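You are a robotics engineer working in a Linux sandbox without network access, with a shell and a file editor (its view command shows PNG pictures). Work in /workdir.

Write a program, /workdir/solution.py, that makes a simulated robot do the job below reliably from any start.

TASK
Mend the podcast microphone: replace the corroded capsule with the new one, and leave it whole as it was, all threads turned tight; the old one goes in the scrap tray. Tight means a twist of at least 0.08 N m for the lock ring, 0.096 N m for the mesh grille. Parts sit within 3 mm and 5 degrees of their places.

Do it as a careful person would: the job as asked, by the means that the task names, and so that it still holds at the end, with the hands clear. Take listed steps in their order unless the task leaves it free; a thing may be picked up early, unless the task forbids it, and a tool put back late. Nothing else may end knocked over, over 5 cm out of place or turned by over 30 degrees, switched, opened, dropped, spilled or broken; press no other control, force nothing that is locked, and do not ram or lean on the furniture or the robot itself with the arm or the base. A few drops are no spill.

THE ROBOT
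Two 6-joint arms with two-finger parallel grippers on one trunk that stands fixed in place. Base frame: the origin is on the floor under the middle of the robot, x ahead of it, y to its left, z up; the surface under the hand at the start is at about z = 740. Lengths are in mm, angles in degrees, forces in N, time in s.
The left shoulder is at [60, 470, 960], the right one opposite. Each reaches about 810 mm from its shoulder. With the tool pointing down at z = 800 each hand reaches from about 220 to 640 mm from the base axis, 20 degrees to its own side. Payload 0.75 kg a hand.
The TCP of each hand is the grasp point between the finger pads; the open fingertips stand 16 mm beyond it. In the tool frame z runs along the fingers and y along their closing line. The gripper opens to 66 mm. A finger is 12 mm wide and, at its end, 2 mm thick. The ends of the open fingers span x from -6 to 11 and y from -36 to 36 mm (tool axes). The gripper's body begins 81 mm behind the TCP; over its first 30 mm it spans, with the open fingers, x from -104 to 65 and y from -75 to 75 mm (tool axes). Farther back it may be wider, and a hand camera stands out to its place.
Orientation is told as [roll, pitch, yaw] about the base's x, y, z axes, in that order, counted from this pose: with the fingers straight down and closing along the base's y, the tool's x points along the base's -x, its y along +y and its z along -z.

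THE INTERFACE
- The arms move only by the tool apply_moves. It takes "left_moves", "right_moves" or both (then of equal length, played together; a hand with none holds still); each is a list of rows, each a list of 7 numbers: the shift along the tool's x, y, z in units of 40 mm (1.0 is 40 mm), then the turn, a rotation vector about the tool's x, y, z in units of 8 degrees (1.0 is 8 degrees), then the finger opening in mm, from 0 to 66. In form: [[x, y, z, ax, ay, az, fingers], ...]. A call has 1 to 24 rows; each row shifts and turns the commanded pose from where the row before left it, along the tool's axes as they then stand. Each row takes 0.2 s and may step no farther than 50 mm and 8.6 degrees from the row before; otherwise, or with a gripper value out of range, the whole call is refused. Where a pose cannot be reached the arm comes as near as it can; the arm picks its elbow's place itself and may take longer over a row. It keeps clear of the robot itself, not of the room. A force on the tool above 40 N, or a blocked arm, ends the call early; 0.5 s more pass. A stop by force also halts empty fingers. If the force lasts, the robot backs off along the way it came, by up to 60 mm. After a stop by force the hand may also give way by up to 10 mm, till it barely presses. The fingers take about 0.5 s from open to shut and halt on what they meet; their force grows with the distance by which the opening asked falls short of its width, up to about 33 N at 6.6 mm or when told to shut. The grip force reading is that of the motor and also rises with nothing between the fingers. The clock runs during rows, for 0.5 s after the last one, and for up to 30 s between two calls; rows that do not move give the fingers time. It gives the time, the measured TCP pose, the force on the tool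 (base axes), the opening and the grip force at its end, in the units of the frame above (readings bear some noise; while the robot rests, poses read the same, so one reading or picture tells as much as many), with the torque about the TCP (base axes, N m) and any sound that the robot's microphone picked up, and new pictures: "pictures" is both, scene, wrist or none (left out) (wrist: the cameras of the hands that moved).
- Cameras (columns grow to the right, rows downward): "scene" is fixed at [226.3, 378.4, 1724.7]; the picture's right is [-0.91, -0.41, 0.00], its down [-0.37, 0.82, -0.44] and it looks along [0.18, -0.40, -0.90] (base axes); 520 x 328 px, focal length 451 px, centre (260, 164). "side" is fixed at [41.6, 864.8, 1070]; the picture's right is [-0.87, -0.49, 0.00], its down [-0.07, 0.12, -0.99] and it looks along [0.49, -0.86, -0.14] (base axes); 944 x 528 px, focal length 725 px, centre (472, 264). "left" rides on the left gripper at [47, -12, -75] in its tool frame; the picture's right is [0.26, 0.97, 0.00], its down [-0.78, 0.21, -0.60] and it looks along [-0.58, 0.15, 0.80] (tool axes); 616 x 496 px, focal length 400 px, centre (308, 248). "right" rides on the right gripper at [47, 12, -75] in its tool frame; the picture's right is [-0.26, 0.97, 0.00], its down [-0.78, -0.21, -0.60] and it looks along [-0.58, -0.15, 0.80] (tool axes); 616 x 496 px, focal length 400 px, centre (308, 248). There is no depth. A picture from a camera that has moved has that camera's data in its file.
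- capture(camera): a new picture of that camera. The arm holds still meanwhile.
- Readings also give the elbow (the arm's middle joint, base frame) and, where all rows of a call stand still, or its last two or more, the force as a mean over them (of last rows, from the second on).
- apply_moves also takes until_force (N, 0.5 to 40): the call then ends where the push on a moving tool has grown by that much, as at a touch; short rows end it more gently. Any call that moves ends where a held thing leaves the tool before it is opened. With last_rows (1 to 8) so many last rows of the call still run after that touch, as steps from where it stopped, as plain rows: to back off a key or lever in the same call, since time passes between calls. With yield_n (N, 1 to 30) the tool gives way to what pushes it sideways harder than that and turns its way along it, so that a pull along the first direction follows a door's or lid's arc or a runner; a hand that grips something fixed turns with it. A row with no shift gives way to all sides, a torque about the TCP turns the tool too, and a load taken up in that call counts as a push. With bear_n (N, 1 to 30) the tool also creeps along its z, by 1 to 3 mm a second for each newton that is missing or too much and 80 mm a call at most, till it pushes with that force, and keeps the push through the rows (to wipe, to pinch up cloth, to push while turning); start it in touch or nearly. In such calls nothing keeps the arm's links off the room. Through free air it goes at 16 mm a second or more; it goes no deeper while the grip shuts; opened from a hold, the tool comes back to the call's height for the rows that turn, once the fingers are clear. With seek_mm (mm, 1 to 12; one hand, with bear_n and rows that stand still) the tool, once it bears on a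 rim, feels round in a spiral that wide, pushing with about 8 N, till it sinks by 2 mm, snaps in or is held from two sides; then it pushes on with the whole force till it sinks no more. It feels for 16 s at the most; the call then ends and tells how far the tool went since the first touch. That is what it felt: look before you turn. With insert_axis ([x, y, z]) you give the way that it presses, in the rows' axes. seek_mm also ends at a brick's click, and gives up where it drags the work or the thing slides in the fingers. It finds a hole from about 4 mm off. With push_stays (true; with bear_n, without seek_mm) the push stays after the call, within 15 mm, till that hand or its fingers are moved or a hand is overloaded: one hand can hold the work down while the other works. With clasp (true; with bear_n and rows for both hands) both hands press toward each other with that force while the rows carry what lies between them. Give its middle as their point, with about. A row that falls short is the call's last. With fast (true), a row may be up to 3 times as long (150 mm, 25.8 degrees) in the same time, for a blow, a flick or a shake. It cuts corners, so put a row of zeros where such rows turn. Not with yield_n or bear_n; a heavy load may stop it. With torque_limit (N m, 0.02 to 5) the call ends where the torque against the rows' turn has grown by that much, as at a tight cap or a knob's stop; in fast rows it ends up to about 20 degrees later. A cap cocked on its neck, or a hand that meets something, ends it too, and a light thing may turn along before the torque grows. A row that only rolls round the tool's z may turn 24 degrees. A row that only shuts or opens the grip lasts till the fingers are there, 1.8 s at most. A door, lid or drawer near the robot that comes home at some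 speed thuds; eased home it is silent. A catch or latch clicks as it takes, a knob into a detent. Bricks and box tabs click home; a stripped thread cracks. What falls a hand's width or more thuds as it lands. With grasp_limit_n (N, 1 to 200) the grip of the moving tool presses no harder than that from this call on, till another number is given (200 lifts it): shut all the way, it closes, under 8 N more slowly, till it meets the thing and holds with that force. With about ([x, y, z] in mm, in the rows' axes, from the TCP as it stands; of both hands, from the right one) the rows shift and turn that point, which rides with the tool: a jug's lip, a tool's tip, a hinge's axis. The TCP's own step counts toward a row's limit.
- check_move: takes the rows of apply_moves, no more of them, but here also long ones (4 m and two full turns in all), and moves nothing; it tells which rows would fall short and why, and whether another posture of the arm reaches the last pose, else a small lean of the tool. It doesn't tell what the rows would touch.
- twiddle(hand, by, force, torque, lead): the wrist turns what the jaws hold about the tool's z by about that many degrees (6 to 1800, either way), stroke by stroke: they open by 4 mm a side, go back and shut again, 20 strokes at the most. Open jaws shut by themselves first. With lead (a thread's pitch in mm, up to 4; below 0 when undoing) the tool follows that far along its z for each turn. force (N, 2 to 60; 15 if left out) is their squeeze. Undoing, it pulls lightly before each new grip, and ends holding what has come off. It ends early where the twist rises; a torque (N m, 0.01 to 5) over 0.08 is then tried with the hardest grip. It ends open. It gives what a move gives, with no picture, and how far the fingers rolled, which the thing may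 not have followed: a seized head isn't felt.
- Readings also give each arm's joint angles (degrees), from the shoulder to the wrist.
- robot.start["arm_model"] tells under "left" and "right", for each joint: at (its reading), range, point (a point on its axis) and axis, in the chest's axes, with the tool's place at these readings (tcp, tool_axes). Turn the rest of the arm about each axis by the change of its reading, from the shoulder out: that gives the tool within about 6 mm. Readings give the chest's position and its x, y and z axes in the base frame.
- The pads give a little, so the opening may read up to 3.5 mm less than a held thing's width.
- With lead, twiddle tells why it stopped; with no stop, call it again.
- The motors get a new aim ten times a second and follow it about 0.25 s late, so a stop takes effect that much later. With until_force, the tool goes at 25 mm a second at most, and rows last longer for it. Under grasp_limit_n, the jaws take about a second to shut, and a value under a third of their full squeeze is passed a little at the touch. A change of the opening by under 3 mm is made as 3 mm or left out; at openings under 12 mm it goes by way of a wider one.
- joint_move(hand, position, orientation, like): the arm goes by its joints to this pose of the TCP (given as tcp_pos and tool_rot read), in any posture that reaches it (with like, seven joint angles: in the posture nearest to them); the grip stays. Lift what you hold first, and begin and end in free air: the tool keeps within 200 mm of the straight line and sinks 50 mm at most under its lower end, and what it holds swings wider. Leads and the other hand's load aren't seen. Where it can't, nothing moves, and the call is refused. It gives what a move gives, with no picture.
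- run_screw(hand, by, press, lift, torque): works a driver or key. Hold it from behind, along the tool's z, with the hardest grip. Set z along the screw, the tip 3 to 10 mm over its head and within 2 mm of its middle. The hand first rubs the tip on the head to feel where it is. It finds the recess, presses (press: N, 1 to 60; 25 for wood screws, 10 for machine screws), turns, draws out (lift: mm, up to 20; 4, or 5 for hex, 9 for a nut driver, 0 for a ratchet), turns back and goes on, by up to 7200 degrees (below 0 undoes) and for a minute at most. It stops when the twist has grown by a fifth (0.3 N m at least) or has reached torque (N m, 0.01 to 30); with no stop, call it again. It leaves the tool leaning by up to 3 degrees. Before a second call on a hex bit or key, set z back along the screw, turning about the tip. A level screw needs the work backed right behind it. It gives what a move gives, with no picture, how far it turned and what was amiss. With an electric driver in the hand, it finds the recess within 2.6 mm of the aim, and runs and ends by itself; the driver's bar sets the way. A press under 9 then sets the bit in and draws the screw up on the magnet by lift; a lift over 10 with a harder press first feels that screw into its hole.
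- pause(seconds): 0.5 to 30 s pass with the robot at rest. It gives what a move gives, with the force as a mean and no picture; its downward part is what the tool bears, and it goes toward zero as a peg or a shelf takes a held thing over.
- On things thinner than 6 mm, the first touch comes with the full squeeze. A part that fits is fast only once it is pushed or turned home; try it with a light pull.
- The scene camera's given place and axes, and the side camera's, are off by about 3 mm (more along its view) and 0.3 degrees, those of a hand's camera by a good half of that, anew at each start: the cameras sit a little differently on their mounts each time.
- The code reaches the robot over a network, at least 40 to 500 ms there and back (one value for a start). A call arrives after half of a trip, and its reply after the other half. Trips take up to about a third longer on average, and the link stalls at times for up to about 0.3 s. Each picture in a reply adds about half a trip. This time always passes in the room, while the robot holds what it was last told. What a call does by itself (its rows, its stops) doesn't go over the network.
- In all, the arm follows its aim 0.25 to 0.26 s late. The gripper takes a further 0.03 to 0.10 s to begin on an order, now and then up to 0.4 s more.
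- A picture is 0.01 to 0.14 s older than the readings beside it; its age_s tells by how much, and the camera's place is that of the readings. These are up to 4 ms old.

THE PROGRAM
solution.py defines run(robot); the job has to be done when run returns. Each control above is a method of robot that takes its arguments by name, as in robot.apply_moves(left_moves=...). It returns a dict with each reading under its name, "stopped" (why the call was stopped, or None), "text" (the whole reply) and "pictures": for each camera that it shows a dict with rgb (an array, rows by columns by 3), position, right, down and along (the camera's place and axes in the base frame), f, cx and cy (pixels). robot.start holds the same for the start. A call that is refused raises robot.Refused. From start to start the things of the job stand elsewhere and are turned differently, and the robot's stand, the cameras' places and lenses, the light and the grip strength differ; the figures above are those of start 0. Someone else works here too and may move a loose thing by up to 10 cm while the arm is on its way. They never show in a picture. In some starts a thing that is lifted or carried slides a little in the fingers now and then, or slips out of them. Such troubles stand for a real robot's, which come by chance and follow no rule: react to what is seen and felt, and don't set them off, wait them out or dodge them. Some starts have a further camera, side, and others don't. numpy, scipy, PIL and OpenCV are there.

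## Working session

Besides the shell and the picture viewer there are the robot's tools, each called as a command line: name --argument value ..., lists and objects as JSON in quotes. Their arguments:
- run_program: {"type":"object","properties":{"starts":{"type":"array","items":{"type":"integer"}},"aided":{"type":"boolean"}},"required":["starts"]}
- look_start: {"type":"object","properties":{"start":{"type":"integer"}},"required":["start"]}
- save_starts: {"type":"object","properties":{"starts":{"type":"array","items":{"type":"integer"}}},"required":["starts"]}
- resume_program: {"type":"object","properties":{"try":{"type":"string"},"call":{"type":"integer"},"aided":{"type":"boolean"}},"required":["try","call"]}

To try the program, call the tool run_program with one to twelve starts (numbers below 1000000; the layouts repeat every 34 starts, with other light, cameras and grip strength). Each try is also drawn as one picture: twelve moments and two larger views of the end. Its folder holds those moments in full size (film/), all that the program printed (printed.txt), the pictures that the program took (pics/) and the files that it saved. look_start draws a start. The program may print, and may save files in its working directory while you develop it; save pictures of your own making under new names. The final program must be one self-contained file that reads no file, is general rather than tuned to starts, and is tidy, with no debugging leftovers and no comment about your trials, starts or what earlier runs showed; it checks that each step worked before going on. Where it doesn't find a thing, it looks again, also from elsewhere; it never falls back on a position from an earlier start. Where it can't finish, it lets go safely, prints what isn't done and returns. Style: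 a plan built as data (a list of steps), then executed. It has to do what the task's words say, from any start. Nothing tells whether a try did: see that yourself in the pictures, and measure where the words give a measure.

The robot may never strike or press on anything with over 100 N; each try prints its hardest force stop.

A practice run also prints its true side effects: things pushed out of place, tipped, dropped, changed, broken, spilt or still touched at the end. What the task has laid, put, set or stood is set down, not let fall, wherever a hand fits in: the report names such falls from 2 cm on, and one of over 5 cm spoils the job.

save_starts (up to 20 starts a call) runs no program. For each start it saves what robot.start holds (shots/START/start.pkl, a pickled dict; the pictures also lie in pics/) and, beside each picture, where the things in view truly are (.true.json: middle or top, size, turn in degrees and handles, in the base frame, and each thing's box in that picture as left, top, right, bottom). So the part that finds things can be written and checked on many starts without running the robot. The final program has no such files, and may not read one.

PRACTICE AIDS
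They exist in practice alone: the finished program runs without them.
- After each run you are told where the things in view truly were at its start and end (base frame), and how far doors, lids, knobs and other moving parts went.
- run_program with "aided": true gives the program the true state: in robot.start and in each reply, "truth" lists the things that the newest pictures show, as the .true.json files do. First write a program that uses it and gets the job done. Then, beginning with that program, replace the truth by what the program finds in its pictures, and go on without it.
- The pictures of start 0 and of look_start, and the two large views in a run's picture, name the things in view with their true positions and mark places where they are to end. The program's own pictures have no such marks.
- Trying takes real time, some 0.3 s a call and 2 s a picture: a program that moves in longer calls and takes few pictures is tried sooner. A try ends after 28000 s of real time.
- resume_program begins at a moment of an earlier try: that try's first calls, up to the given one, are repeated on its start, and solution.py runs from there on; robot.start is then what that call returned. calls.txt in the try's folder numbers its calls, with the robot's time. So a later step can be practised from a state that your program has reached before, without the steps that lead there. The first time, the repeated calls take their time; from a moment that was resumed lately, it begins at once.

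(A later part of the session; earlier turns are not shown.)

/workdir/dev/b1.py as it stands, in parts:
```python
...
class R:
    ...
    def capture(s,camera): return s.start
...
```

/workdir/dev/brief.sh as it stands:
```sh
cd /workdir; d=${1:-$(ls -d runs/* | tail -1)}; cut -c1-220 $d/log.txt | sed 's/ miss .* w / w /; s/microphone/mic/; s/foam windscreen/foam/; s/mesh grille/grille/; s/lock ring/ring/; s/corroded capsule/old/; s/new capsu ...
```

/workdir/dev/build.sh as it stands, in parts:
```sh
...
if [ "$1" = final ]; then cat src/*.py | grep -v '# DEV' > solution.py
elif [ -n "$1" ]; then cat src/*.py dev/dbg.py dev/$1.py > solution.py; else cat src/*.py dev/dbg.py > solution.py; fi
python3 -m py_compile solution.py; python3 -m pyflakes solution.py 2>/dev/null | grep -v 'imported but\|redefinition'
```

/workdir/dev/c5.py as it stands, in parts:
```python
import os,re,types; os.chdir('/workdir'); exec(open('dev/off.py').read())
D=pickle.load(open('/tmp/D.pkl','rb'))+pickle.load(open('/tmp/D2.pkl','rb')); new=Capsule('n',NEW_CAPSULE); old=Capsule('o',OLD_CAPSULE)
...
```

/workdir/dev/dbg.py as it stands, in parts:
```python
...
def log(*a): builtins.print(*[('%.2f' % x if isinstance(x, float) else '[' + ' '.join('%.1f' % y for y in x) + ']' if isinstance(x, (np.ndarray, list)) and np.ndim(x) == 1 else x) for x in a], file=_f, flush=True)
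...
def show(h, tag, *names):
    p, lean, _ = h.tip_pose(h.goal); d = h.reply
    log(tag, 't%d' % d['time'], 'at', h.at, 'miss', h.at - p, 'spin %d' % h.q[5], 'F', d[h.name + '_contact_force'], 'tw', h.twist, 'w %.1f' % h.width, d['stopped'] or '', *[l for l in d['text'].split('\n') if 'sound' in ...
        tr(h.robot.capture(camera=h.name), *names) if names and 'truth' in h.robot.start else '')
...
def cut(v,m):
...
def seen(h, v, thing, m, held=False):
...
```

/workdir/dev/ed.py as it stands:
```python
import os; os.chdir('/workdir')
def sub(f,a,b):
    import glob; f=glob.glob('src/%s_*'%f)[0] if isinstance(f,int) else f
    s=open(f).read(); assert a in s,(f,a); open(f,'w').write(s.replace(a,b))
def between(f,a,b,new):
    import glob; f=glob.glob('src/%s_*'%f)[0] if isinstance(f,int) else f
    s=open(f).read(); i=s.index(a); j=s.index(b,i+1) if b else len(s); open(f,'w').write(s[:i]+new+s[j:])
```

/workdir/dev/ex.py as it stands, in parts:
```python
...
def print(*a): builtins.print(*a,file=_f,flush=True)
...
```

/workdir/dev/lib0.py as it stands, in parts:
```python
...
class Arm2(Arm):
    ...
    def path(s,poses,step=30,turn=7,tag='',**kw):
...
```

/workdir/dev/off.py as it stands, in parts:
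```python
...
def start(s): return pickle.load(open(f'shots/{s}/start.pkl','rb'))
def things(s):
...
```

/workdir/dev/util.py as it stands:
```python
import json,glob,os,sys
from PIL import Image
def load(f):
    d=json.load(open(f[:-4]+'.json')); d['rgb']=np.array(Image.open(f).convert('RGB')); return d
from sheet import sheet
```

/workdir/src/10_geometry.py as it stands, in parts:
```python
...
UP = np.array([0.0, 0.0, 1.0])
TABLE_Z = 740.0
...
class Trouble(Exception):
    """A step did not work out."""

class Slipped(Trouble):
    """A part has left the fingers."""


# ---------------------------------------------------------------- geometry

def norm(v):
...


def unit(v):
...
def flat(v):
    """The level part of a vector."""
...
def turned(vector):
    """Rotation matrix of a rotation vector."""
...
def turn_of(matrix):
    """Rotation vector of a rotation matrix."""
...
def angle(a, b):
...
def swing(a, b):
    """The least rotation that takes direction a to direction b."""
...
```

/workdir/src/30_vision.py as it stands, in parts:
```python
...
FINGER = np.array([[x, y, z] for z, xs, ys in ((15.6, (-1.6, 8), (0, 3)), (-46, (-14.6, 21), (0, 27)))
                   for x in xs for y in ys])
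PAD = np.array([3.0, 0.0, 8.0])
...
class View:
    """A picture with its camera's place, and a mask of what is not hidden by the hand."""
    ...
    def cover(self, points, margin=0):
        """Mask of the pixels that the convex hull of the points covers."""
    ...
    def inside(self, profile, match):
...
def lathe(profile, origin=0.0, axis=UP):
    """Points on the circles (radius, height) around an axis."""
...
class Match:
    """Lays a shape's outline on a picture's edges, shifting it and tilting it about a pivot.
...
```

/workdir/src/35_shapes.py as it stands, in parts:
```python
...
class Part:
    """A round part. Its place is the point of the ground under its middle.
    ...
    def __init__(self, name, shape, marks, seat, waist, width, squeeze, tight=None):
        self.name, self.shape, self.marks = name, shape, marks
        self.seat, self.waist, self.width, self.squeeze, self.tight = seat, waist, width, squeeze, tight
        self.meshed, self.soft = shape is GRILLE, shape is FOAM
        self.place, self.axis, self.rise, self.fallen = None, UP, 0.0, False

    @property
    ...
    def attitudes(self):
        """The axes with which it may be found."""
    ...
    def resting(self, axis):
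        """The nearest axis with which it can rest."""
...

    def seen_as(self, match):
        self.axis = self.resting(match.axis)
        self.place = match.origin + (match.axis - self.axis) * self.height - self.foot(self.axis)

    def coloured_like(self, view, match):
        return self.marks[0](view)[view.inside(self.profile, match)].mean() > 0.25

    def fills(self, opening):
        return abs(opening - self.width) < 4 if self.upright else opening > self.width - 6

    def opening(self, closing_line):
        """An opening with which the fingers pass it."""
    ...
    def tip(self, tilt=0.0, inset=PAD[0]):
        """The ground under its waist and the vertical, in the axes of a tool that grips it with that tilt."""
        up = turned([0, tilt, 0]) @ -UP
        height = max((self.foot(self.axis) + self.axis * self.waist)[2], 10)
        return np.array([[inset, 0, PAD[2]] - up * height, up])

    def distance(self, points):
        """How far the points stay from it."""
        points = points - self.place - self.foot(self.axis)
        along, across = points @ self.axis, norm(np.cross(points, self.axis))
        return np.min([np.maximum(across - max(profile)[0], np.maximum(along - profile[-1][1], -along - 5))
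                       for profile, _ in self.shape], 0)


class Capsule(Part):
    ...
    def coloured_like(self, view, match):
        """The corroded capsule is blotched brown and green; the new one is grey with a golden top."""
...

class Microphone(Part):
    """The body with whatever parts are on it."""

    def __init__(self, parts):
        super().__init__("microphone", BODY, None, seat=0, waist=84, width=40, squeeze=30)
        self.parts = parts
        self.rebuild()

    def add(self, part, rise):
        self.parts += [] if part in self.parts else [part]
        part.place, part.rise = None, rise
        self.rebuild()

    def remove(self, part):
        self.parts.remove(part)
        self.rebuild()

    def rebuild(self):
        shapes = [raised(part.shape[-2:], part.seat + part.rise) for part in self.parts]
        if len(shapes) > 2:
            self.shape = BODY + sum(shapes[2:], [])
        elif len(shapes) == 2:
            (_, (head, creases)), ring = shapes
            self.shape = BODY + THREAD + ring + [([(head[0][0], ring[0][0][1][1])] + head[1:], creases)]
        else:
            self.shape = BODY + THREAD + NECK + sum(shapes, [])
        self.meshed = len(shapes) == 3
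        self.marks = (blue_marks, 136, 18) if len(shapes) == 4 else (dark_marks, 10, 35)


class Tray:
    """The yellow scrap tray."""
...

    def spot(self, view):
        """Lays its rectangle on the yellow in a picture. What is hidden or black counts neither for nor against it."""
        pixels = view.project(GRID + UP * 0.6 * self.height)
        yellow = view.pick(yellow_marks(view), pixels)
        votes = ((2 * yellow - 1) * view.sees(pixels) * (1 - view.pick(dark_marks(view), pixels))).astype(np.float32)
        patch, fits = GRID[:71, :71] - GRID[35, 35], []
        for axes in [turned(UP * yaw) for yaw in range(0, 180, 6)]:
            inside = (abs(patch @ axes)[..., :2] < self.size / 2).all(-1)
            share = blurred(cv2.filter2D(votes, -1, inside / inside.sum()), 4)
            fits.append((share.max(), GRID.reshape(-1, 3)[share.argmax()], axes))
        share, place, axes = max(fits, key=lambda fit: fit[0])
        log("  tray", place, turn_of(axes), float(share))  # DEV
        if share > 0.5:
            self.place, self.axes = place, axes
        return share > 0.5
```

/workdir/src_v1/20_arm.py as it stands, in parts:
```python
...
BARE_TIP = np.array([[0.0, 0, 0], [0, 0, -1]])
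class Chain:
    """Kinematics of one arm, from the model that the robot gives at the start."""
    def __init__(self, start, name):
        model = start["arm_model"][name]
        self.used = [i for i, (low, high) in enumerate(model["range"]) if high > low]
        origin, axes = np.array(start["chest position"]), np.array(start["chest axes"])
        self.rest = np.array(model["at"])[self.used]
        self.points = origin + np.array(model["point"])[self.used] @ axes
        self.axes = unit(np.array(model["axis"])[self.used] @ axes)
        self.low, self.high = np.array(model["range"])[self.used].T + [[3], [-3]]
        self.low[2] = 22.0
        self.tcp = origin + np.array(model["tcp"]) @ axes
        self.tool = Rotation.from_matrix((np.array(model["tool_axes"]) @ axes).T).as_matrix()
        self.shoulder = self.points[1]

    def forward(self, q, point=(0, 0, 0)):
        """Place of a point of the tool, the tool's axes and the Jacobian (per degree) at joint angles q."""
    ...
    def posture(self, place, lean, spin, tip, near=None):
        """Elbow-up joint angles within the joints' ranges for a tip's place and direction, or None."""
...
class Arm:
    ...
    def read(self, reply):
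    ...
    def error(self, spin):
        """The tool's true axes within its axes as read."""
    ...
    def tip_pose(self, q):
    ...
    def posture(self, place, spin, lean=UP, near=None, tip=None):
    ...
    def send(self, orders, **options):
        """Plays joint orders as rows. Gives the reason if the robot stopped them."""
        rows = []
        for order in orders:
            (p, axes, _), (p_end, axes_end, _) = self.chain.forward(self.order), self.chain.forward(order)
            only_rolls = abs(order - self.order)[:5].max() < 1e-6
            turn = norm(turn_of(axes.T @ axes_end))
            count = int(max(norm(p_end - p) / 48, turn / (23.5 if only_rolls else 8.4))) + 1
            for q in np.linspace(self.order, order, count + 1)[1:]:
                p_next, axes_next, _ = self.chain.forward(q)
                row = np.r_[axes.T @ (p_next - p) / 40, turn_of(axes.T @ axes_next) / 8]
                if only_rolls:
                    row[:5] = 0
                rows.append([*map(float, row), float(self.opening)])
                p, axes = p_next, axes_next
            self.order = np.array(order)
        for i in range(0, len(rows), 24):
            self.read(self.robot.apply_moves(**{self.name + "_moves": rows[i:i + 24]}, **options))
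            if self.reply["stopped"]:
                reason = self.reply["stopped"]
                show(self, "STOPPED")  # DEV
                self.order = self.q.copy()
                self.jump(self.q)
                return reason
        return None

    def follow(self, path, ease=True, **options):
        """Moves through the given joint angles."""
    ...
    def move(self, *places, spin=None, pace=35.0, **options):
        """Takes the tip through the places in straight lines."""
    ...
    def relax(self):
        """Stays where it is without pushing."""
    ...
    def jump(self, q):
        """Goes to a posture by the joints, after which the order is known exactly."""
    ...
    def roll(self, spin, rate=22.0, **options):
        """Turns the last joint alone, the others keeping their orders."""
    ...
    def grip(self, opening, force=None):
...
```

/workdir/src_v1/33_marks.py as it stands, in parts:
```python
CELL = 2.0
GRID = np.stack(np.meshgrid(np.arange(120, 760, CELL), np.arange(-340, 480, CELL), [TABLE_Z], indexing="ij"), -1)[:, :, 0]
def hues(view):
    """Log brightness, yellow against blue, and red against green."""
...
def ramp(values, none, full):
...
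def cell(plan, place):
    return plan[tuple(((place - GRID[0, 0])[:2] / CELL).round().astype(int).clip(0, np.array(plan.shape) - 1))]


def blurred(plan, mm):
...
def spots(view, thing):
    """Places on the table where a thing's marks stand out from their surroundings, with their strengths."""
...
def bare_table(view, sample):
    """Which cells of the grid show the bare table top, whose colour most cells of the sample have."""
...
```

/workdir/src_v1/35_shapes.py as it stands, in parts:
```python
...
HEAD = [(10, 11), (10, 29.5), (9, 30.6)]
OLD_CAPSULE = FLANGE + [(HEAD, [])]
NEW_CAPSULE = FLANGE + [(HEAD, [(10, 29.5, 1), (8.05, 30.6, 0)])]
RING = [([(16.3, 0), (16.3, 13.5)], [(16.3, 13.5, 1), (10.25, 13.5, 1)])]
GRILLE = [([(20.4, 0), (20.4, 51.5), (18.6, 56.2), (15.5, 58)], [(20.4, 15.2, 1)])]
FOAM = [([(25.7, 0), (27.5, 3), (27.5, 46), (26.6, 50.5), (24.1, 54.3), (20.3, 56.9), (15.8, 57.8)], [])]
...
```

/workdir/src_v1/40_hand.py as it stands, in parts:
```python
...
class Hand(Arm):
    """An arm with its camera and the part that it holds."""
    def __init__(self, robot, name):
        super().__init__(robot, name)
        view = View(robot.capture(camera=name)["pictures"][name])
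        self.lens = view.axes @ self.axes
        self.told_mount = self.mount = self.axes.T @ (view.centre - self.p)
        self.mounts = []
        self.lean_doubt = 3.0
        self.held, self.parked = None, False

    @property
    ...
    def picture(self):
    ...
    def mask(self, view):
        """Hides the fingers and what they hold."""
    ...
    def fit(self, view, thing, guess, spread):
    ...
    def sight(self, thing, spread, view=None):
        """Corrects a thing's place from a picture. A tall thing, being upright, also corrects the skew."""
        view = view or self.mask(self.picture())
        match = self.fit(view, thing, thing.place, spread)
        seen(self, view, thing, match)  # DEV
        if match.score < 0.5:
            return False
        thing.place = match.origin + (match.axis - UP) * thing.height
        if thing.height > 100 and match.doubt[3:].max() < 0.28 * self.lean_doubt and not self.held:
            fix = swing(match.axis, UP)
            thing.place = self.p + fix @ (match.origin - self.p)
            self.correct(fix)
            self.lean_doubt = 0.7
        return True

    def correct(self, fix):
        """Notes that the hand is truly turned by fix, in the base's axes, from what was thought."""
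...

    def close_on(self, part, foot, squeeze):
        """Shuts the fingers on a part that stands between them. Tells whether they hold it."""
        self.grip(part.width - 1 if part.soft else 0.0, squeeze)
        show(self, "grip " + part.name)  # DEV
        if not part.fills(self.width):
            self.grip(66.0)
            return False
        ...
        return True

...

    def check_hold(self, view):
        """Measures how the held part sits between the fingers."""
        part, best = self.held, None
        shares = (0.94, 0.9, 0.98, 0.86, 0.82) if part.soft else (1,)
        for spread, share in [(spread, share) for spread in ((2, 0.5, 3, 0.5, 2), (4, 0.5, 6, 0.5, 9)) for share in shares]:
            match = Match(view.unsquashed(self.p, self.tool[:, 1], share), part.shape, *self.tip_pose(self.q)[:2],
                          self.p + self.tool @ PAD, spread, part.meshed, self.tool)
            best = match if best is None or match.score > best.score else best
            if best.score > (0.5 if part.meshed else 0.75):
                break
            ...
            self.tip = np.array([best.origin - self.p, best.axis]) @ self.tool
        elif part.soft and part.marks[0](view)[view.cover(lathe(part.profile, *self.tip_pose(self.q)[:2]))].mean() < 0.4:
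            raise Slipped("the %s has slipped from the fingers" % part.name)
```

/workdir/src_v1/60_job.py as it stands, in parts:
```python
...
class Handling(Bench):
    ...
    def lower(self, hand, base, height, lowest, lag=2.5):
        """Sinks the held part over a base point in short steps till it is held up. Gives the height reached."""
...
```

View /workdir/t.png

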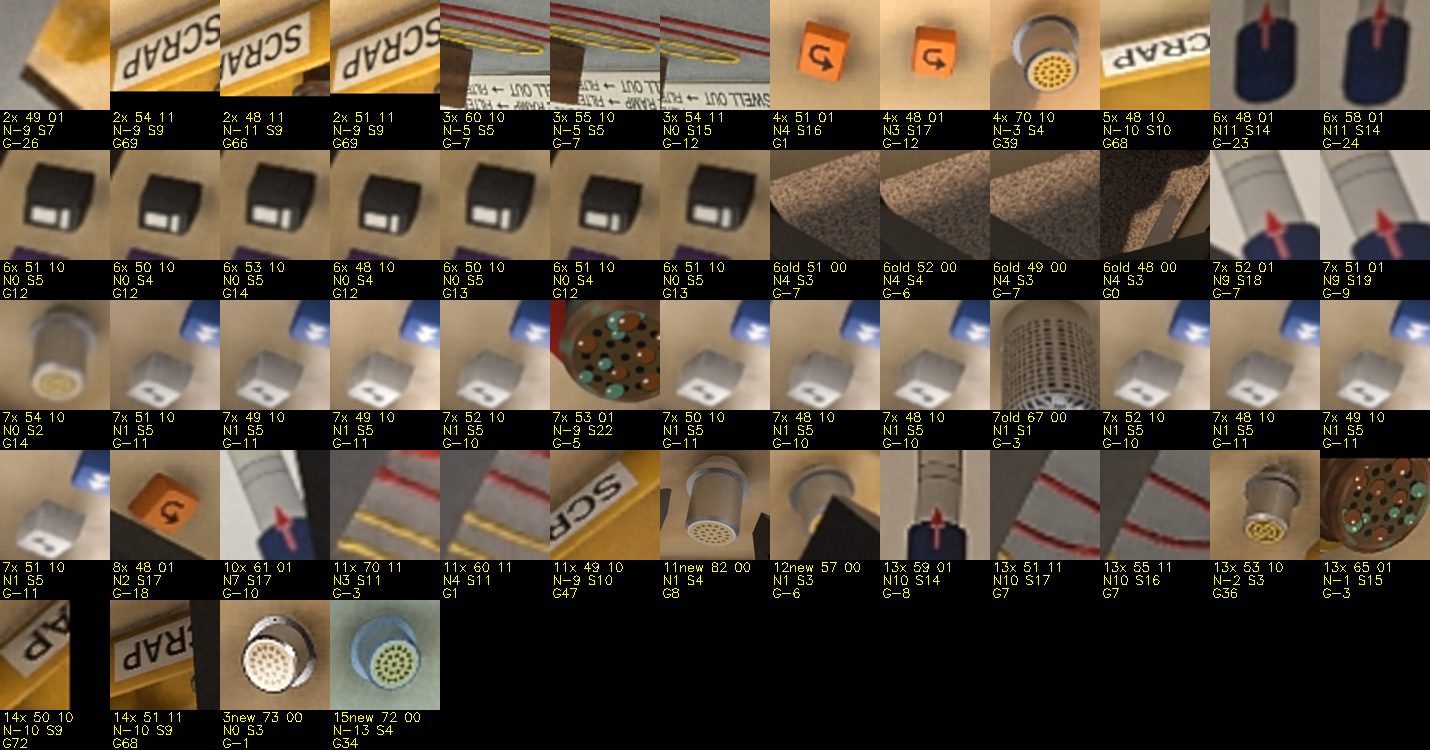

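```bash
cd /workdir && cat > /tmp/e.py <<'EOF'
exec(open('/workdir/dev/ed.py').read())
between(40,'    def fit(self','    def sight(','''    def fit(self, view, thing, guess, spread):
        """The best match of a thing near a guessed place, in any attitude that it may have."""
        def match(axis):
            foot = guess + thing.foot(axis)
            if abs(axis[2]) > 0.5:
                return Match(view, thing.shape, foot, axis, self.p, (spread, spread, 3, *[self.lean_doubt] * 2), thing.meshed)
            return Match(view, thing.shape, foot, axis, guess, (2, spread, spread, 12, 1), thing.meshed, np.roll(np.eye(3), 1, 1))

        return max(map(match, thing.attitudes()), key=lambda match: match.score)

''')
EOF
python3 /tmp/e.py
cat > dev/c6.py <<'EOF'
import os,re,types; os.chdir('/workdir'); exec(open('dev/off.py').read())
old=Capsule('o',OLD_CAPSULE); old.fallen=True; ims=[]
for f in sorted(glob.glob('runs/033_start11/pics/*t.png')):
    n=int(os.path.basename(f)[:3])
    if not 265<n<345: continue
    v=View(load(f)); h=types.SimpleNamespace(p=v.centre,lean_doubt=1.0)
    for p,r in spots(v,old)[:12]:
        if norm(p[:2]-(372,-20))<45:
            t=time.time(); m=Hand.fit(h,v,old,p,4); t=time.time()-t
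            l,y,rd=hues(v); b=v.inside(HEAD,m)
            if not m.dev: continue
            im=np.array(Image.fromarray(cut(v,m)).resize((200,200))); im=np.r_[im,np.zeros((40,200,3),np.uint8)]
            T=['%d sc%d %.1fs r%.2f'%(n,100*m.score,t,r),'N%d S%d %d..%d'%(100*(rd-y/2)[b].mean(),100*rd[b].std(),*(100*np.percentile(rd[b],[5,90]))),'ax %.1f %.1f %.1f'%tuple(m.axis)]
            for i,x in enumerate(T): cv2.putText(im,x,(2,211+13*i),0,.42,(255,255,0),1)
            ims.append(im)
ims+=[0*ims[0]]*(-len(ims)%7)
Image.fromarray(np.concatenate([np.concatenate(ims[i:i+7],1) for i in range(0,len(ims),7)])).save('t.png')
EOF
python3 dev/c6.py
```

```text
(no output)
```

View /workdir/t.png

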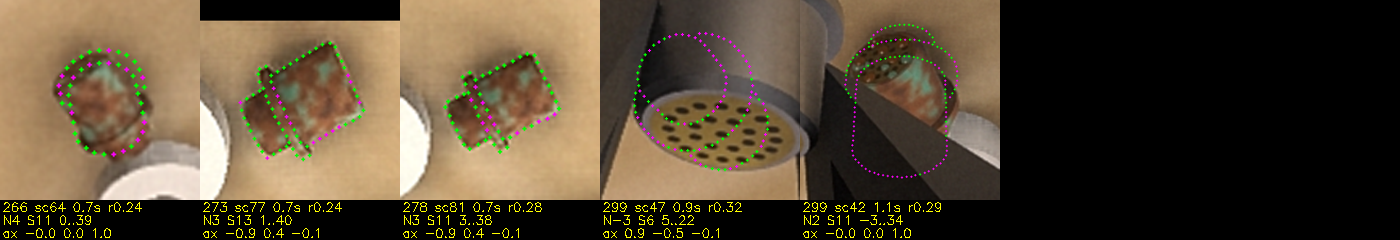

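```bash
cd /workdir && for s in 032_start9 033_start2 033_start3 033_start7 033_start8 033_start14; do echo $s; sh dev/brief.sh runs/$s | grep -B1 'stroke 0\.[0-9]*[1-9]' | grep -v '^--' | cut -c1-230; sh dev/brief.sh runs/$s | grep -E 'undone' | sed -n '1p;5p' | cut -c1-200; done; python3 - <<'EOF'
import os; os.chdir('/workdir'); exec(open('dev/off.py').read())
for s in (9,2,3,7,8,14): print(s,{k:v.get('yaw') for k,v in things(s).items() if any(x in k for x in ('micro','grille','ring'))})
S=start(0); c=Chain(S,'left'); t=time.time()
for i in range(20): c.posture(np.array([400,100,760.]),UP,0,BARE_TIP)
print((time.time()-t)/20); t=time.time()
for i in range(20): c.posture(np.array([700,-100,760.]),UP,0,BARE_TIP)
print((time.time()-t)/20)
EOF
```

```text
032_start9
  idle 0.089 twists -1 1 4 0 0 6 -4 6 -2 3 1 3 4 1 5 5 3 15 13 11 14 10 23 33
stroke 0.23 t589 at [435.2 187.0 843.5] w 49.0  T micro 435 194 796 y-54 t0 | ring 435 194 852 y128 t0
  idle 0.083 twists -2 -5 2 -1 1 3 7 1 0 8 0 1 4 10 -1 1 -2 12 1 3 16 15 12 10 15 17 25
stroke 0.19 t770 at [433.4 188.1 833.8] w 57.5  T micro 435 195 796 y-54 t0 | grille 435 195 864 y135 t0
undone t92 at [433.6 189.2 833.4] w 57.5  T micro 435 195 796 y-53 t0 | grille 435 195 865 y-92 t0
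undone t214 at [435.0 186.8 843.4] w 49.0  T micro 435 195 796 y-53 t0 | ring 435 195 853 y-105 t0
033_start2
  idle 0.075 twists 1 8 4 0 10 -1 5 4 2 3 4 3 6 6 4 4 10 2 8 3 7 11 12 9 13 10 13 19 17 15 33
stroke 0.22 t636 at [473.7 118.4 844.3] w 48.8  T micro 473 125 796 y-63 t0 | ring 473 125 852 y115 t0
  idle 0.076 twists 4 4 6 3 8 7 1 6 3 6 6 3 5 4 7 0 2 7 6 0 0 7 3 3 6 2 5 6 4 8 9 6 9 8 14 13 16 16 21 16 17 23
stroke 0.19 t855 at [472.7 119.5 833.8] w 57.0  T micro 473 125 796 y-64 t0 | grille 473 125 864 y118 t0
undone t129 at [472.0 120.2 833.9] w 57.0  T micro 473 126 796 y-63 t0 | grille 473 126 865 y-107 t0
undone t248 at [471.0 120.8 845.0] w 49.2  T micro 473 126 796 y-63 t0 | ring 473 126 853 y-104 t0
033_start3
  idle 0.087 twists 2 4 5 5 3 5 0 6 2 3 6 0 5 3 2 1 5 7 9 13 7 17 12 12 7 14 12 15 15 17 19 37
stroke 0.25 t830 at [493.2 150.5 843.5] w 49.0  T micro 493 151 796 y-99 t0 | ring 493 151 852 y85 t0
  idle 0.086 twists 6 6 6 5 0 4 7 10 5 3 4 2 4 2 3 8 9 5 10 11 7 6 9 2 7 5 12 11 12 12 14 12 18 19 16 19 18
stroke 0.19 t1084 at [492.6 155.8 833.8] w 56.8  T micro 492 155 796 y-97 t0 | grille 492 155 864 y91 t0
undone t179 at [494.8 149.6 834.8] w 56.8  T micro 493 150 796 y-99 t0 | grille 493 150 865 y-139 t0
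undone t329 at [493.4 150.7 846.2] w 49.0  T micro 493 150 796 y-99 t0 | ring 493 150 853 y-139 t0
033_start7
  idle 0.088 twists 0 3 3 0 3 3 -2 2 4 1 0 2 13 12 12 8 10 33
stroke 0.18 t697 at [369.4 95.3 845.0] w 48.9  T micro 370 95 796 y-101 t0 | ring 370 95 852 y86 t0
  idle 0.083 twists 0 8 7 3 7 7 2 3 1 2 -2 1 4 4 6 4 3 2 7 10 5 9 -7 5 6 13 12 15 15 15 16 19 16 24
stroke 0.20 t948 at [368.7 95.1 834.8] w 56.7  T micro 370 95 796 y-102 t0 | grille 370 95 864 y65 t0
undone t106 at [369.6 96.4 835.3] w 57.2  T micro 369 96 796 y-101 t0 | grille 369 96 865 y-146 t0
undone t241 at [368.9 96.7 846.1] w 49.1  T micro 369 96 796 y-101 t0 | ring 369 96 853 y-144 t0
033_start8
  idle 0.076 twists 0 4 3 3 0 3 4 7 3 4 6 5 9 7 11 13 15 14 15 17 15 15 20 21
stroke 0.19 t590 at [316.7 -11.0 840.1] w 48.8  T micro 316 -10 796 y-71 t0 | ring 316 -10 852 y114 t0
  idle 0.069 twists 3 3 1 1 6 1 4 0 3 2 4 6 3 8 4 5 3 5 5 7 11 4 8 12 16 12 13 18 13 17 20 18 18
stroke 0.20 t793 at [316.5 -11.2 830.7] w 57.4  T micro 316 -10 796 y-71 t0 | grille 316 -10 864 y95 t0
undone t97 at [316.8 -10.2 833.0] w 57.4  T micro 315 -9 796 y-71 t0 | grille 315 -9 865 y-114 t0
undone t230 at [316.9 -12.1 840.3] w 49.2  T micro 316 -9 796 y-71 t0 | ring 316 -9 853 y-127 t0
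033_start14
  idle 0.089 twists 3 5 6 6 6 1 5 1 -2 -3 2 -1 1 -4 -1 -1 4 11 11 7 11 17 10 13 11 6 0 14 18 19 30
stroke 0.23 t673 at [450.9 203.1 842.1] w 49.1  T micro 453 206 796 y-91 t0 | ring 453 206 852 y87 t0
undone t104 at [453.1 202.2 835.1] w 57.4  T micro 453 207 796 y-91 t0 | grille 453 207 865 y-133 t0
undone t242 at [451.8 203.3 846.3] w 49.6  T micro 453 207 796 y-91 t0 | ring 453 207 853 y-131 t0
9 {'podcast microphone': -53.0, 'mesh grille': -53.0}
2 {'podcast microphone': -62.0, 'mesh grille': -62.0}
3 {'podcast microphone': -100.0, 'mesh grille': -100.0}
7 {'podcast microphone': -101.0, 'mesh grille': -101.0}
8 {'podcast microphone': -71.0, 'mesh grille': -71.0}
14 {'podcast microphone': -91.0, 'mesh grille': -91.0}
0.0007004380226135254
0.006380701065063476
```

```bash
cd /workdir && cat > /tmp/e.py <<'EOF'
exec(open('/workdir/dev/ed.py').read())
between(10,'class Slipped','# ------','')
sub(20,'self.low[2] = 22.0','self.low[[2, 4]] = 22.0, 14.0')
sub(20,'''            if self.reply["stopped"]:
                reason = self.reply["stopped"]
                show(self, "STOPPED")  # DEV
                self.order = self.q.copy()
                self.jump(self.q)
                return reason
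        return None''','''            if self.reply["stopped"] or "out of reach" in self.reply["text"]:
                show(self, "STOPPED")  # DEV
                self.order = self.q.copy()
                self.jump(self.q)
                return False
        return True''')
sub(20,'Gives the reason if the robot stopped them.','Tells whether they ran to their end.')
sub(33,'''    return plan[tuple(((place - GRID[0, 0])[:2] / CELL).round().astype(int).clip(0, np.array(plan.shape) - 1))]
''','''    return plan[tuple(((place - GRID[0, 0])[..., :2] / CELL).round().astype(int).clip(0, np.array(plan.shape) - 1).T)]


def depth(plan):
    """How far each cell lies inside an area."""
    return cv2.distanceTransform(plan.astype(np.uint8), cv2.DIST_L2, 5) * CELL
''')
between(35,'    def coloured_like(self, view, match):\n        return','    def fills','''    def likeness(self, view, match):
        """By how much a match is better than it has to be, going by its outline and its colour."""
        return match.score - self.least_score + self.colour_credit(view, match)

    def colour_credit(self, view, match):
        return np.interp(self.marks[0](view)[view.inside(self.profile, match)].mean(), (0.05, 0.25), (-0.5, 0.05))

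''')
between(35,'    def coloured_like','class Microphone','''    def colour_credit(self, view, match):
        """The corroded capsule is blotched brown and green; the new one is grey with a golden top."""
        _, yellow, red = hues(view)
        body, top = view.inside(HEAD, match), view.inside([(6.5, self.height)], match)
        if abs((red - yellow / 2)[body].mean()) > 0.22 or not (body & ~top).any():
            return -1.0
        top_shows = unit(view.centre - match.origin) @ match.axis > 0.35
        gold = ramp(yellow[top].mean() - yellow[body & ~top].mean(), 0, 0.25) if top_shows else 0.5
        blotched = ramp(red[body].std(), 0.04, 0.08)
        if self.shape is OLD_CAPSULE:
            return 0.5 * blotched - 0.45 - 0.4 * (gold > 0.9)
        return 0.2 * gold - 0.15 - 0.6 * blotched * (1 - gold)


''')
sub(35,'''        self.place, self.axis, self.rise, self.fallen = None, UP, 0.0, False
''','''        self.place, self.axis, self.rise = None, UP, 0.0
        self.fallen, self.misses = False, []
''')
sub(35,'''    def seen_as(''','''    def target(self):
        """The point of the ground under its waist."""
        return self.place + flat(self.axis) * (self.waist - self.height / 2)

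    def seen_as(''')
sub(35,'The ground under its waist and the vertical','Its target and the vertical')
sub(35,'''        part.place, part.rise = None, rise
''','''        part.place, part.axis, part.rise, part.fallen = None, UP, rise, False
''')
sub(35,'''    def rebuild(self):''','''    def colour_credit(self, view, match):
        return 0.0

    def rebuild(self):''')
between(35,'    def distance(self, points):\n        local','    def spot','''    def outside(self, points):
        """How far the points lie outside its walls, seen from above."""
        return (abs((points - self.place) @ self.axes)[..., :2] - self.size / 2).max(-1)

    def distance(self, points):
        return np.maximum(abs(self.outside(points) + 1) - 1, points[..., 2] - TABLE_Z - self.height)

''')
sub(40,'self.held, self.parked = None, False','self.held, self.lost, self.parked = None, None, False')
sub(40,'''        if match.score < 0.5:
            return False
        thing.place = match.origin + (match.axis - UP) * thing.height
''','''        if match.score < thing.least_score:
            return False
        thing.seen_as(match)
''')
between(40,'    def close_on','    def check_hold','''    def close_on(self, part, target, squeeze):
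        """Shuts the fingers on a part that is between them. Tells whether they hold it."""
        self.wide = self.opening
        self.grip(part.width - 1 if part.soft else 0.0, squeeze)
        show(self, "grip " + part.name)  # DEV
        if not part.fills(self.width):
            self.grip(self.wide)
            return False
        point, axis = np.array([target - self.p, UP]) @ self.tool * [1, 0, 1]
        self.held, self.tip = part, np.array([point, unit(axis)])
        return True

    def let_go(self):
        """Takes the load off the fingers and opens them."""
        self.held = None
        self.relax()
        self.grip(self.wide)

    def send(self, orders, **options):
        ran = super().send(orders, **options)
        if self.held and self.width < self.held.width / 2:
            self.lose()
        if self.held and self.held.soft and not ran:
            self.check_hold(self.picture())
        return ran

    def lose(self):
        self.held, self.lost = None, self.held
        raise Trouble("the %s has slipped from the fingers" % self.lost.name)

''')
sub(40,'''        part, best = self.held, None
''','''        part, best = self.held, None
        if part.soft and part.marks[0](view)[view.cover(lathe(part.profile, *self.tip_pose(self.q)[:2]))].mean() < 0.3:
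            self.lose()
        if not part.upright:
            return
''')
sub(40,'''            best = match if best is None or match.score > best.score else best''','''            if best is None or match.score > best.score + 0.08 * (match.spread > best.spread).any():
                best = match''')
between(40,'        elif part.soft and',None,'\n\n')
sub(40,'''        self.lean_doubt = 3.0
''','''        self.lean_doubt = 3.0
        self.wide = self.opening
''')
sub('dev/dbg.py',"if 'sound' in l.lower() or 'hear' in l","if 'sound' in l.lower() or 'hear' in l or 'out of reach' in l")
EOF
python3 /tmp/e.py
cat > src/50_bench.py <<'EOF'
# ---------------------------------------------------------------- the bench

def block(*sides):
    """Points that fill a box."""
    return np.stack(np.meshgrid(*(np.linspace(a, b, int((b - a) / 18) + 2) for a, b in sides)), -1).reshape(-1, 3)


HOUSING = np.r_[block((-25, 25), (-78, 78), (-200, -72)), block((25, 65), (-35, 35), (-110, -76)),
                block((-112, -25), (-28, 28), (-150, -95))]
SPINS = sorted(range(-168, 169, 12), key=abs)
TILTS = range(0, 36, 5)
RIGHTING_TILT = -40
HANDY_REACH = 545.0


class Bench:
    """Knows where things stand, finds them again and takes the hands to them."""

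    def __init__(self, robot):
        self.robot = robot
        self.left, self.right = self.hands = Hand(robot, "left"), Hand(robot, "right")
        self.foam = Part("foam windscreen", FOAM, (blue_marks, 29, 18), seat=107, waist=33, width=52, squeeze=12)
        self.grille = Part("mesh grille", GRILLE, (speckle_marks, 40, 14), seat=95, waist=27, width=40, squeeze=18, tight=0.096)
        self.ring = Part("lock ring", RING, (red_marks, 8, 12), seat=105, waist=10, width=32, squeeze=15, tight=0.08)
        self.old = Capsule("corroded capsule", OLD_CAPSULE)
        self.new = Capsule("new capsule", NEW_CAPSULE)
        self.mic = Microphone([self.old, self.ring, self.grille, self.foam])
        self.tray = Tray()
        self.idle_twists = []
        self.bare, self.clutter = np.zeros(GRID.shape[:2], bool), np.zeros(GRID.shape[:2])

    def standing(self, *but):
        things = self.mic, self.tray, self.foam, self.grille, self.ring, self.old, self.new
        return [thing for thing in things if thing.place is not None and thing not in but]

    def scene(self):
        return View(self.robot.capture(camera="scene")["pictures"]["scene"])

    # -------- the table

    def note_bare(self, view):
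        """Adds to the map of the bare table. Unknown things count as the higher the farther they reach from it."""
        self.bare |= bare_table(view, self.bare | (abs(norm(GRID - self.mic.place) - 110) < 40))
        known = self.table()
        unknown = ~known & np.maximum.accumulate(known)
        self.clutter = np.minimum(12 * unknown + 1.4 * depth(unknown), 170)

    def table(self):
        """The cells that are bare or have things of the job on them."""
        known = self.bare | np.any([thing.distance(GRID) < 12 for thing in self.standing()], 0)
        return known if self.tray.place is None else known | (self.tray.outside(GRID) < 0)

    def ground(self, place):
        """The point under a place on the table, the tray's floor or the microphone's base."""
        on_base = self.mic.distance(flat(place) + UP * TABLE_Z) < 0
        return flat(place) + UP * (TABLE_Z + 10 * on_base + self.tray.floor * (self.tray.outside(place) < 0))

    def room(self, *but):
        """For each cell, how far it is from anything that stands on the table, and from its edge."""
        room = np.minimum(depth(self.table()), self.tray.outside(GRID))
        return np.min([room] + [thing.distance(GRID) - 8 for thing in self.standing(*but)], 0)

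    def berth(self):
        """Where the microphone is worked on: where it stands, or the nearest free place within handy reach."""
        mic, shoulder = self.mic, self.left.chain.shoulder
        if norm(flat(mic.place - shoulder)) < HANDY_REACH + 12:
            return mic.place
        way, beyond = norm(GRID - mic.place), norm(flat(GRID - shoulder)) - HANDY_REACH
        cost = way + 12 * (way - 38).clip(0) + 9 * beyond.clip(0) + 20 * (beyond - 7).clip(0) + 3 * (70 - self.room(mic)).clip(0)
        return mic.place + flat(GRID.reshape(-1, 3)[cost.argmin()] - mic.place)

    def free_spot(self, hand, taker):
        """The handiest bare spot where one hand can put the part that it holds and the taker can pick it up."""
        part, berth = hand.held, self.berth()
        room = np.minimum(self.room(), np.minimum(norm(GRID - berth), norm(GRID - self.mic.place)) - 90)
        reaches = np.array([norm(flat(GRID - each.chain.shoulder)) for each in (hand, taker)])
        from_edge = np.maximum.accumulate(self.bare).cumsum(0) * CELL
        cost = (norm(GRID - berth) + 3 * (abs(reaches - 420) - 100).clip(0).max(0)
                + 8 * (55 - room).clip(0) + 2 * (110 - from_edge).clip(0))
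        cost[(room < max(part.profile)[0] + 6) | (reaches.max(0) > 700)] = np.inf
        options = []
        while cost.min() < np.inf and not any(cramp == 0 for cramp, _ in options):
            spot = GRID.reshape(-1, 3)[cost.argmin()]
            options.append((max(self.stance(hand, part, spot, hand.tilt)[0], self.best_grip([taker], part, [spot])[0]), spot))
            cost[norm(GRID - spot) < 25 + len(options)] = np.inf
        cramp, spot = min(options, key=lambda option: option[0], default=(np.inf, None))
        if cramp > 1:
            raise Trouble("there is no room for the %s" % part.name)
        return spot

    # -------- getting about

    def above(self, place):
        """The point over a place at which a tip clears everything on the table."""
        return np.r_[place[:2], max(place[2], TABLE_Z + self.mic.height + 14)]

    def rise(self, hand):
        """Draws the hand straight up, as far as it reaches, till it is clear."""
        place, lean, _ = hand.tip_pose(hand.goal)
        lowest = place[2] if hand.held else hand.p[2] - 18
        lift = self.above(flat(place))[2] - lowest
        path = [hand.posture(place + UP * z, hand.goal[5], lean, hand.goal) for z in np.arange(lift, 0, -15)[::-1]]
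        path = [q for q in path if q is not None]
        if lift > 3 and path and not hand.follow(path, ease=False):
            raise Trouble("the %s hand was stopped on its way up" % hand.name)

    def travel(self, hand, place, spin=0.0, tip=None):
        """Takes a tip to a place by way of free air, with the other hand out of the way."""
        for other in self.hands:
            if other is not hand:
                self.park(other)
        if tip is None and norm(place - hand.at) < 15:
            hand.move(place, pace=8)
        else:
            self.fly(hand, place, spin, hand.tip if tip is None else tip)

    def fly(self, hand, place, spin, tip):
        self.rise(hand)
        held_tip, hand.tip, hand.parked = hand.tip, tip, False
        hand.opening = hand.opening if hand.held else 66.0
        try:
            if not hand.move(self.above(place), place, spin=spin, pace=28):
                raise Trouble("the %s hand was stopped on its way" % hand.name)
        finally:
            hand.tip = held_tip if hand.held else tip

    def park(self, hand):
        if not hand.parked:
            self.fly(hand, hand.chain.shoulder * [1, 1.25, 0] + [230, 0, TABLE_Z + 270], 0.0, BARE_TIP)
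            hand.parked = True

    def stance(self, hand, part, place, tilt, picking=False):
        """How cramped a hand is at best with a part at a place (0 not at all, over 1 too much), and its spin for that."""
        tip, best = part.tip(tilt), (np.inf, 0.0)
        others = [thing for thing in self.standing(part) if thing is not self.mic or norm(flat(thing.place - place)) > 15]
        for spin in np.roll(SPINS, -5 * (len(part.misses) % 4)):
            q = hand.posture(place, spin, tip=tip)
            high = None if q is None else hand.posture(self.above(place), spin, near=q, tip=tip)
            if high is None:
                continue
            tcp, axes, _ = hand.chain.forward(q)
            axes = axes @ hand.error(spin)
            finger = np.linspace(FINGER[:4], FINGER[4:], 7).reshape(-1, 3) + [0, part.opening(axes[:, 1]) / 2, 0]
            housing, fingers = tcp + HOUSING @ axes.T, tcp + np.r_[finger, finger * [1, -1, 1]] @ axes.T
            to_trunk = np.max([housing[:, 0] - 145, abs(housing[:, 1]) - 320, housing[:, 2] - 940], 0).min()
            buried = max((TABLE_Z + cell(self.clutter, points) - points[:, 2]).max() for points in (housing, fingers))
            cramp = max(0, (35 - min(q[2], high[2] + 3)) / 9, (26 - min(q[4], high[4])) / 9, (abs(q[3]) - 65) / 25,
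                        (q[4] - 114) / 7, (25 - to_trunk) / 15, 0.7 * buried / (abs(buried) + 10),
                        (part.askew(axes, tilt) - 7) / 20 if picking else 0,
                        *((14 - thing.distance(housing).min()) / 10 for thing in others),
                        *((6 - thing.distance(fingers).min()) / 6 for thing in others))
            if cramp < best[0] - 0.05:
                best = cramp, float(spin)
            if cramp == 0:
                return 0, float(spin)
        return best

    def best_grip(self, hands, part, places, tilts=TILTS):
        """The least cramped way to pick up a part at the first place and take it to the others: cramp, hand, tilt."""
        best = np.inf, None, None
        for tilt in tilts:
            for hand in hands:
                cramp = max(self.stance(hand, part, place, tilt, place is places[0] and part.place is not None)[0]
                            for place in places)
                if cramp == 0:
                    return 0, hand, tilt
                if cramp < best[0] - 0.05:
                    best = cramp, hand, tilt
        return best

    def overlook(self, hand, place, least_tilt=0, spin=0.0, distance=370.0):
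        """A wide picture of a place from above."""
        aim = hand.mount + distance * unit(hand.lens[2] - 0.2 * hand.lens[1])
        for tilt in range(least_tilt, 46, 5):
            axis = turned([0, tilt, 0]) @ -UP
            q = hand.posture(place, spin, tip=np.array([aim, axis]))
            if q is not None:
                tip = np.array([PAD, axis])
                station = self.above(hand.chain.forward(q, PAD)[0] - UP * 35) + UP * 35
                station[2] = max(station[2], TABLE_Z + 200)
                if hand.posture(station, spin, tip=tip) is not None:
                    self.travel(hand, station, spin, tip)
                    break
        return hand.mask(hand.picture())

    # -------- finding things

    def lookouts(self, near):
        """Places all over the table, the nearest first."""
        places = GRID[70:240:75, 70::75].reshape(-1, 3)
        if self.bare.any():
            places = places[cell(blurred(self.table(), 60), places) > 0.1]
        return places[np.argsort(norm(places - (places.mean(0) if near is None else near)))]

    def sightings(self, hand, view, thing):
        """Matches of a thing anywhere on the table in a hand's picture, the likeliest first."""
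        guesses = [place for place, _ in spots(view, thing)]
        if thing is not self.mic:
            self.note_bare(view)
            around = blurred(self.table(), 25)
            guesses = [self.ground(place) for place in guesses if cell(around, place) > 0.3
                       and all(other.distance(place + UP * 18) > 6 for other in self.standing(thing))]
        matches = [hand.fit(view, thing, place, 2 + 0.3 * thing.marks[2]) for place in guesses[:4]]
        for match in matches:  # DEV
            seen(hand, view, thing, match, rate=True)  # DEV
        matches = [match for match in matches if match.score > 0.3 and thing.likeness(view, match) > -0.08]
        return sorted(matches, key=lambda match: -thing.likeness(view, match))

    def confirm(self, hand, thing, match, spin):
        """Makes sure of a sighting from right over it. Places where it was missed before count for less."""
        place = match.origin - thing.foot(thing.resting(match.axis))
        view = self.overlook(hand, place, spin=spin, distance=300)
        match = hand.fit(view, thing, place if thing is self.mic else self.ground(place), 8)
        seen(hand, view, thing, match, rate=True)  # DEV
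        doubt = 0.08 * sum(norm(place - miss) < 25 for miss in thing.misses)
        if match.score < 0.3 or thing.likeness(view, match) < 0.05 + doubt:
            return False
        thing.seen_as(match)
        return True

    def search(self, hand, thing):
        """Looks for a thing around its last place, then ever farther off, then from other sides and with the other hand."""
        last = [] if thing.place is None else [thing.place]
        other = self.left if hand is self.right else self.right
        for hand, spin in ((hand, 0), (hand, 50), (other, 0), (hand, -50)):
            thing.fallen |= thing is not self.mic and (spin < 0 or not thing.upright)
            for place in [*last, *self.lookouts(last[0] if last else self.mic.place)]:
                view = self.overlook(hand, place, spin=spin)
                if any(self.confirm(hand, thing, match, spin) for match in self.sightings(hand, view, thing)):
                    return
        raise Trouble("the %s is nowhere to be seen" % thing.name)

    def find_tray(self, hand):
        """Looks for the tray from the hand, from the scene camera, and then from all over the table."""
        def views():
            if self.tray.place is not None:
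                yield self.overlook(hand, self.tray.place)
            self.park(hand)
            yield self.scene()
            yield from (self.overlook(hand, place) for place in self.lookouts(self.tray.place))

        if not any(self.tray.spot(view) for view in views()):
            raise Trouble("the scrap tray is nowhere to be seen")

    def align(self, hand):
        """Learns how the hand is truly turned, by a slanting look at the microphone from afar."""
        view = self.overlook(hand, self.mic.place + UP * 40, least_tilt=15)
        sighted = copy.copy(self.mic)
        if hand.sight(sighted, 15, view):
            seen_at, known_at = flat(sighted.place - hand.p), flat(self.mic.place - hand.p)
            if angle(seen_at, known_at) < 9 and abs(norm(seen_at) - norm(known_at)) < 15:
                hand.correct(swing(seen_at, known_at))
        log("align", hand.name, turn_of(hand.skew), hand.mount, len(hand.mounts))  # DEV


EOF
grep -n 'hand.roll\|\.send(\|\.follow(\|stopped' src/*.py | cut -c1-170
```

```text
src/20_arm.py:142:            if self.reply["stopped"] or "out of reach" in self.reply["text"]:
src/20_arm.py:159:        return self.send(orders, **options)
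src/20_arm.py:178:        return self.follow(path[1:], **options)
src/20_arm.py:194:            self.follow([q])
src/20_arm.py:200:        self.send([self.order_for(self.goal, self.lead)])
src/20_arm.py:213:        self.order = self.q.copy() if self.reply["stopped"] else order
src/20_arm.py:214:        return not self.reply["stopped"]
src/20_arm.py:220:        return self.send(np.linspace(self.order, order, int(abs(spin - self.order[5]) / rate) + 2)[1:], **options)
src/20_arm.py:224:        return self.send([self.order] * 3, **({} if force is None else {"grasp_limit_n": force}))
src/40_hand.py:105:        ran = super().send(orders, **options)
src/50_bench.py:104:        if lift > 3 and path and not hand.follow(path, ease=False):
src/50_bench.py:105:            raise Trouble("the %s hand was stopped on its way up" % hand.name)
src/50_bench.py:123:                raise Trouble("the %s hand was stopped on its way" % hand.name)
src/60_job.py:167:        hand.roll(spin)
src/60_job.py:181:            stopped = hand.roll(max(before - step, -STROKE), 7, **({"torque_limit": 0.02} if step > 8 else {}))
src/60_job.py:183:            twists.append(0.07 if stopped else hand.twist - idle)
src/60_job.py:184:            if stopped:
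src/60_job.py:246:                hand.roll(STROKE, 12)
```

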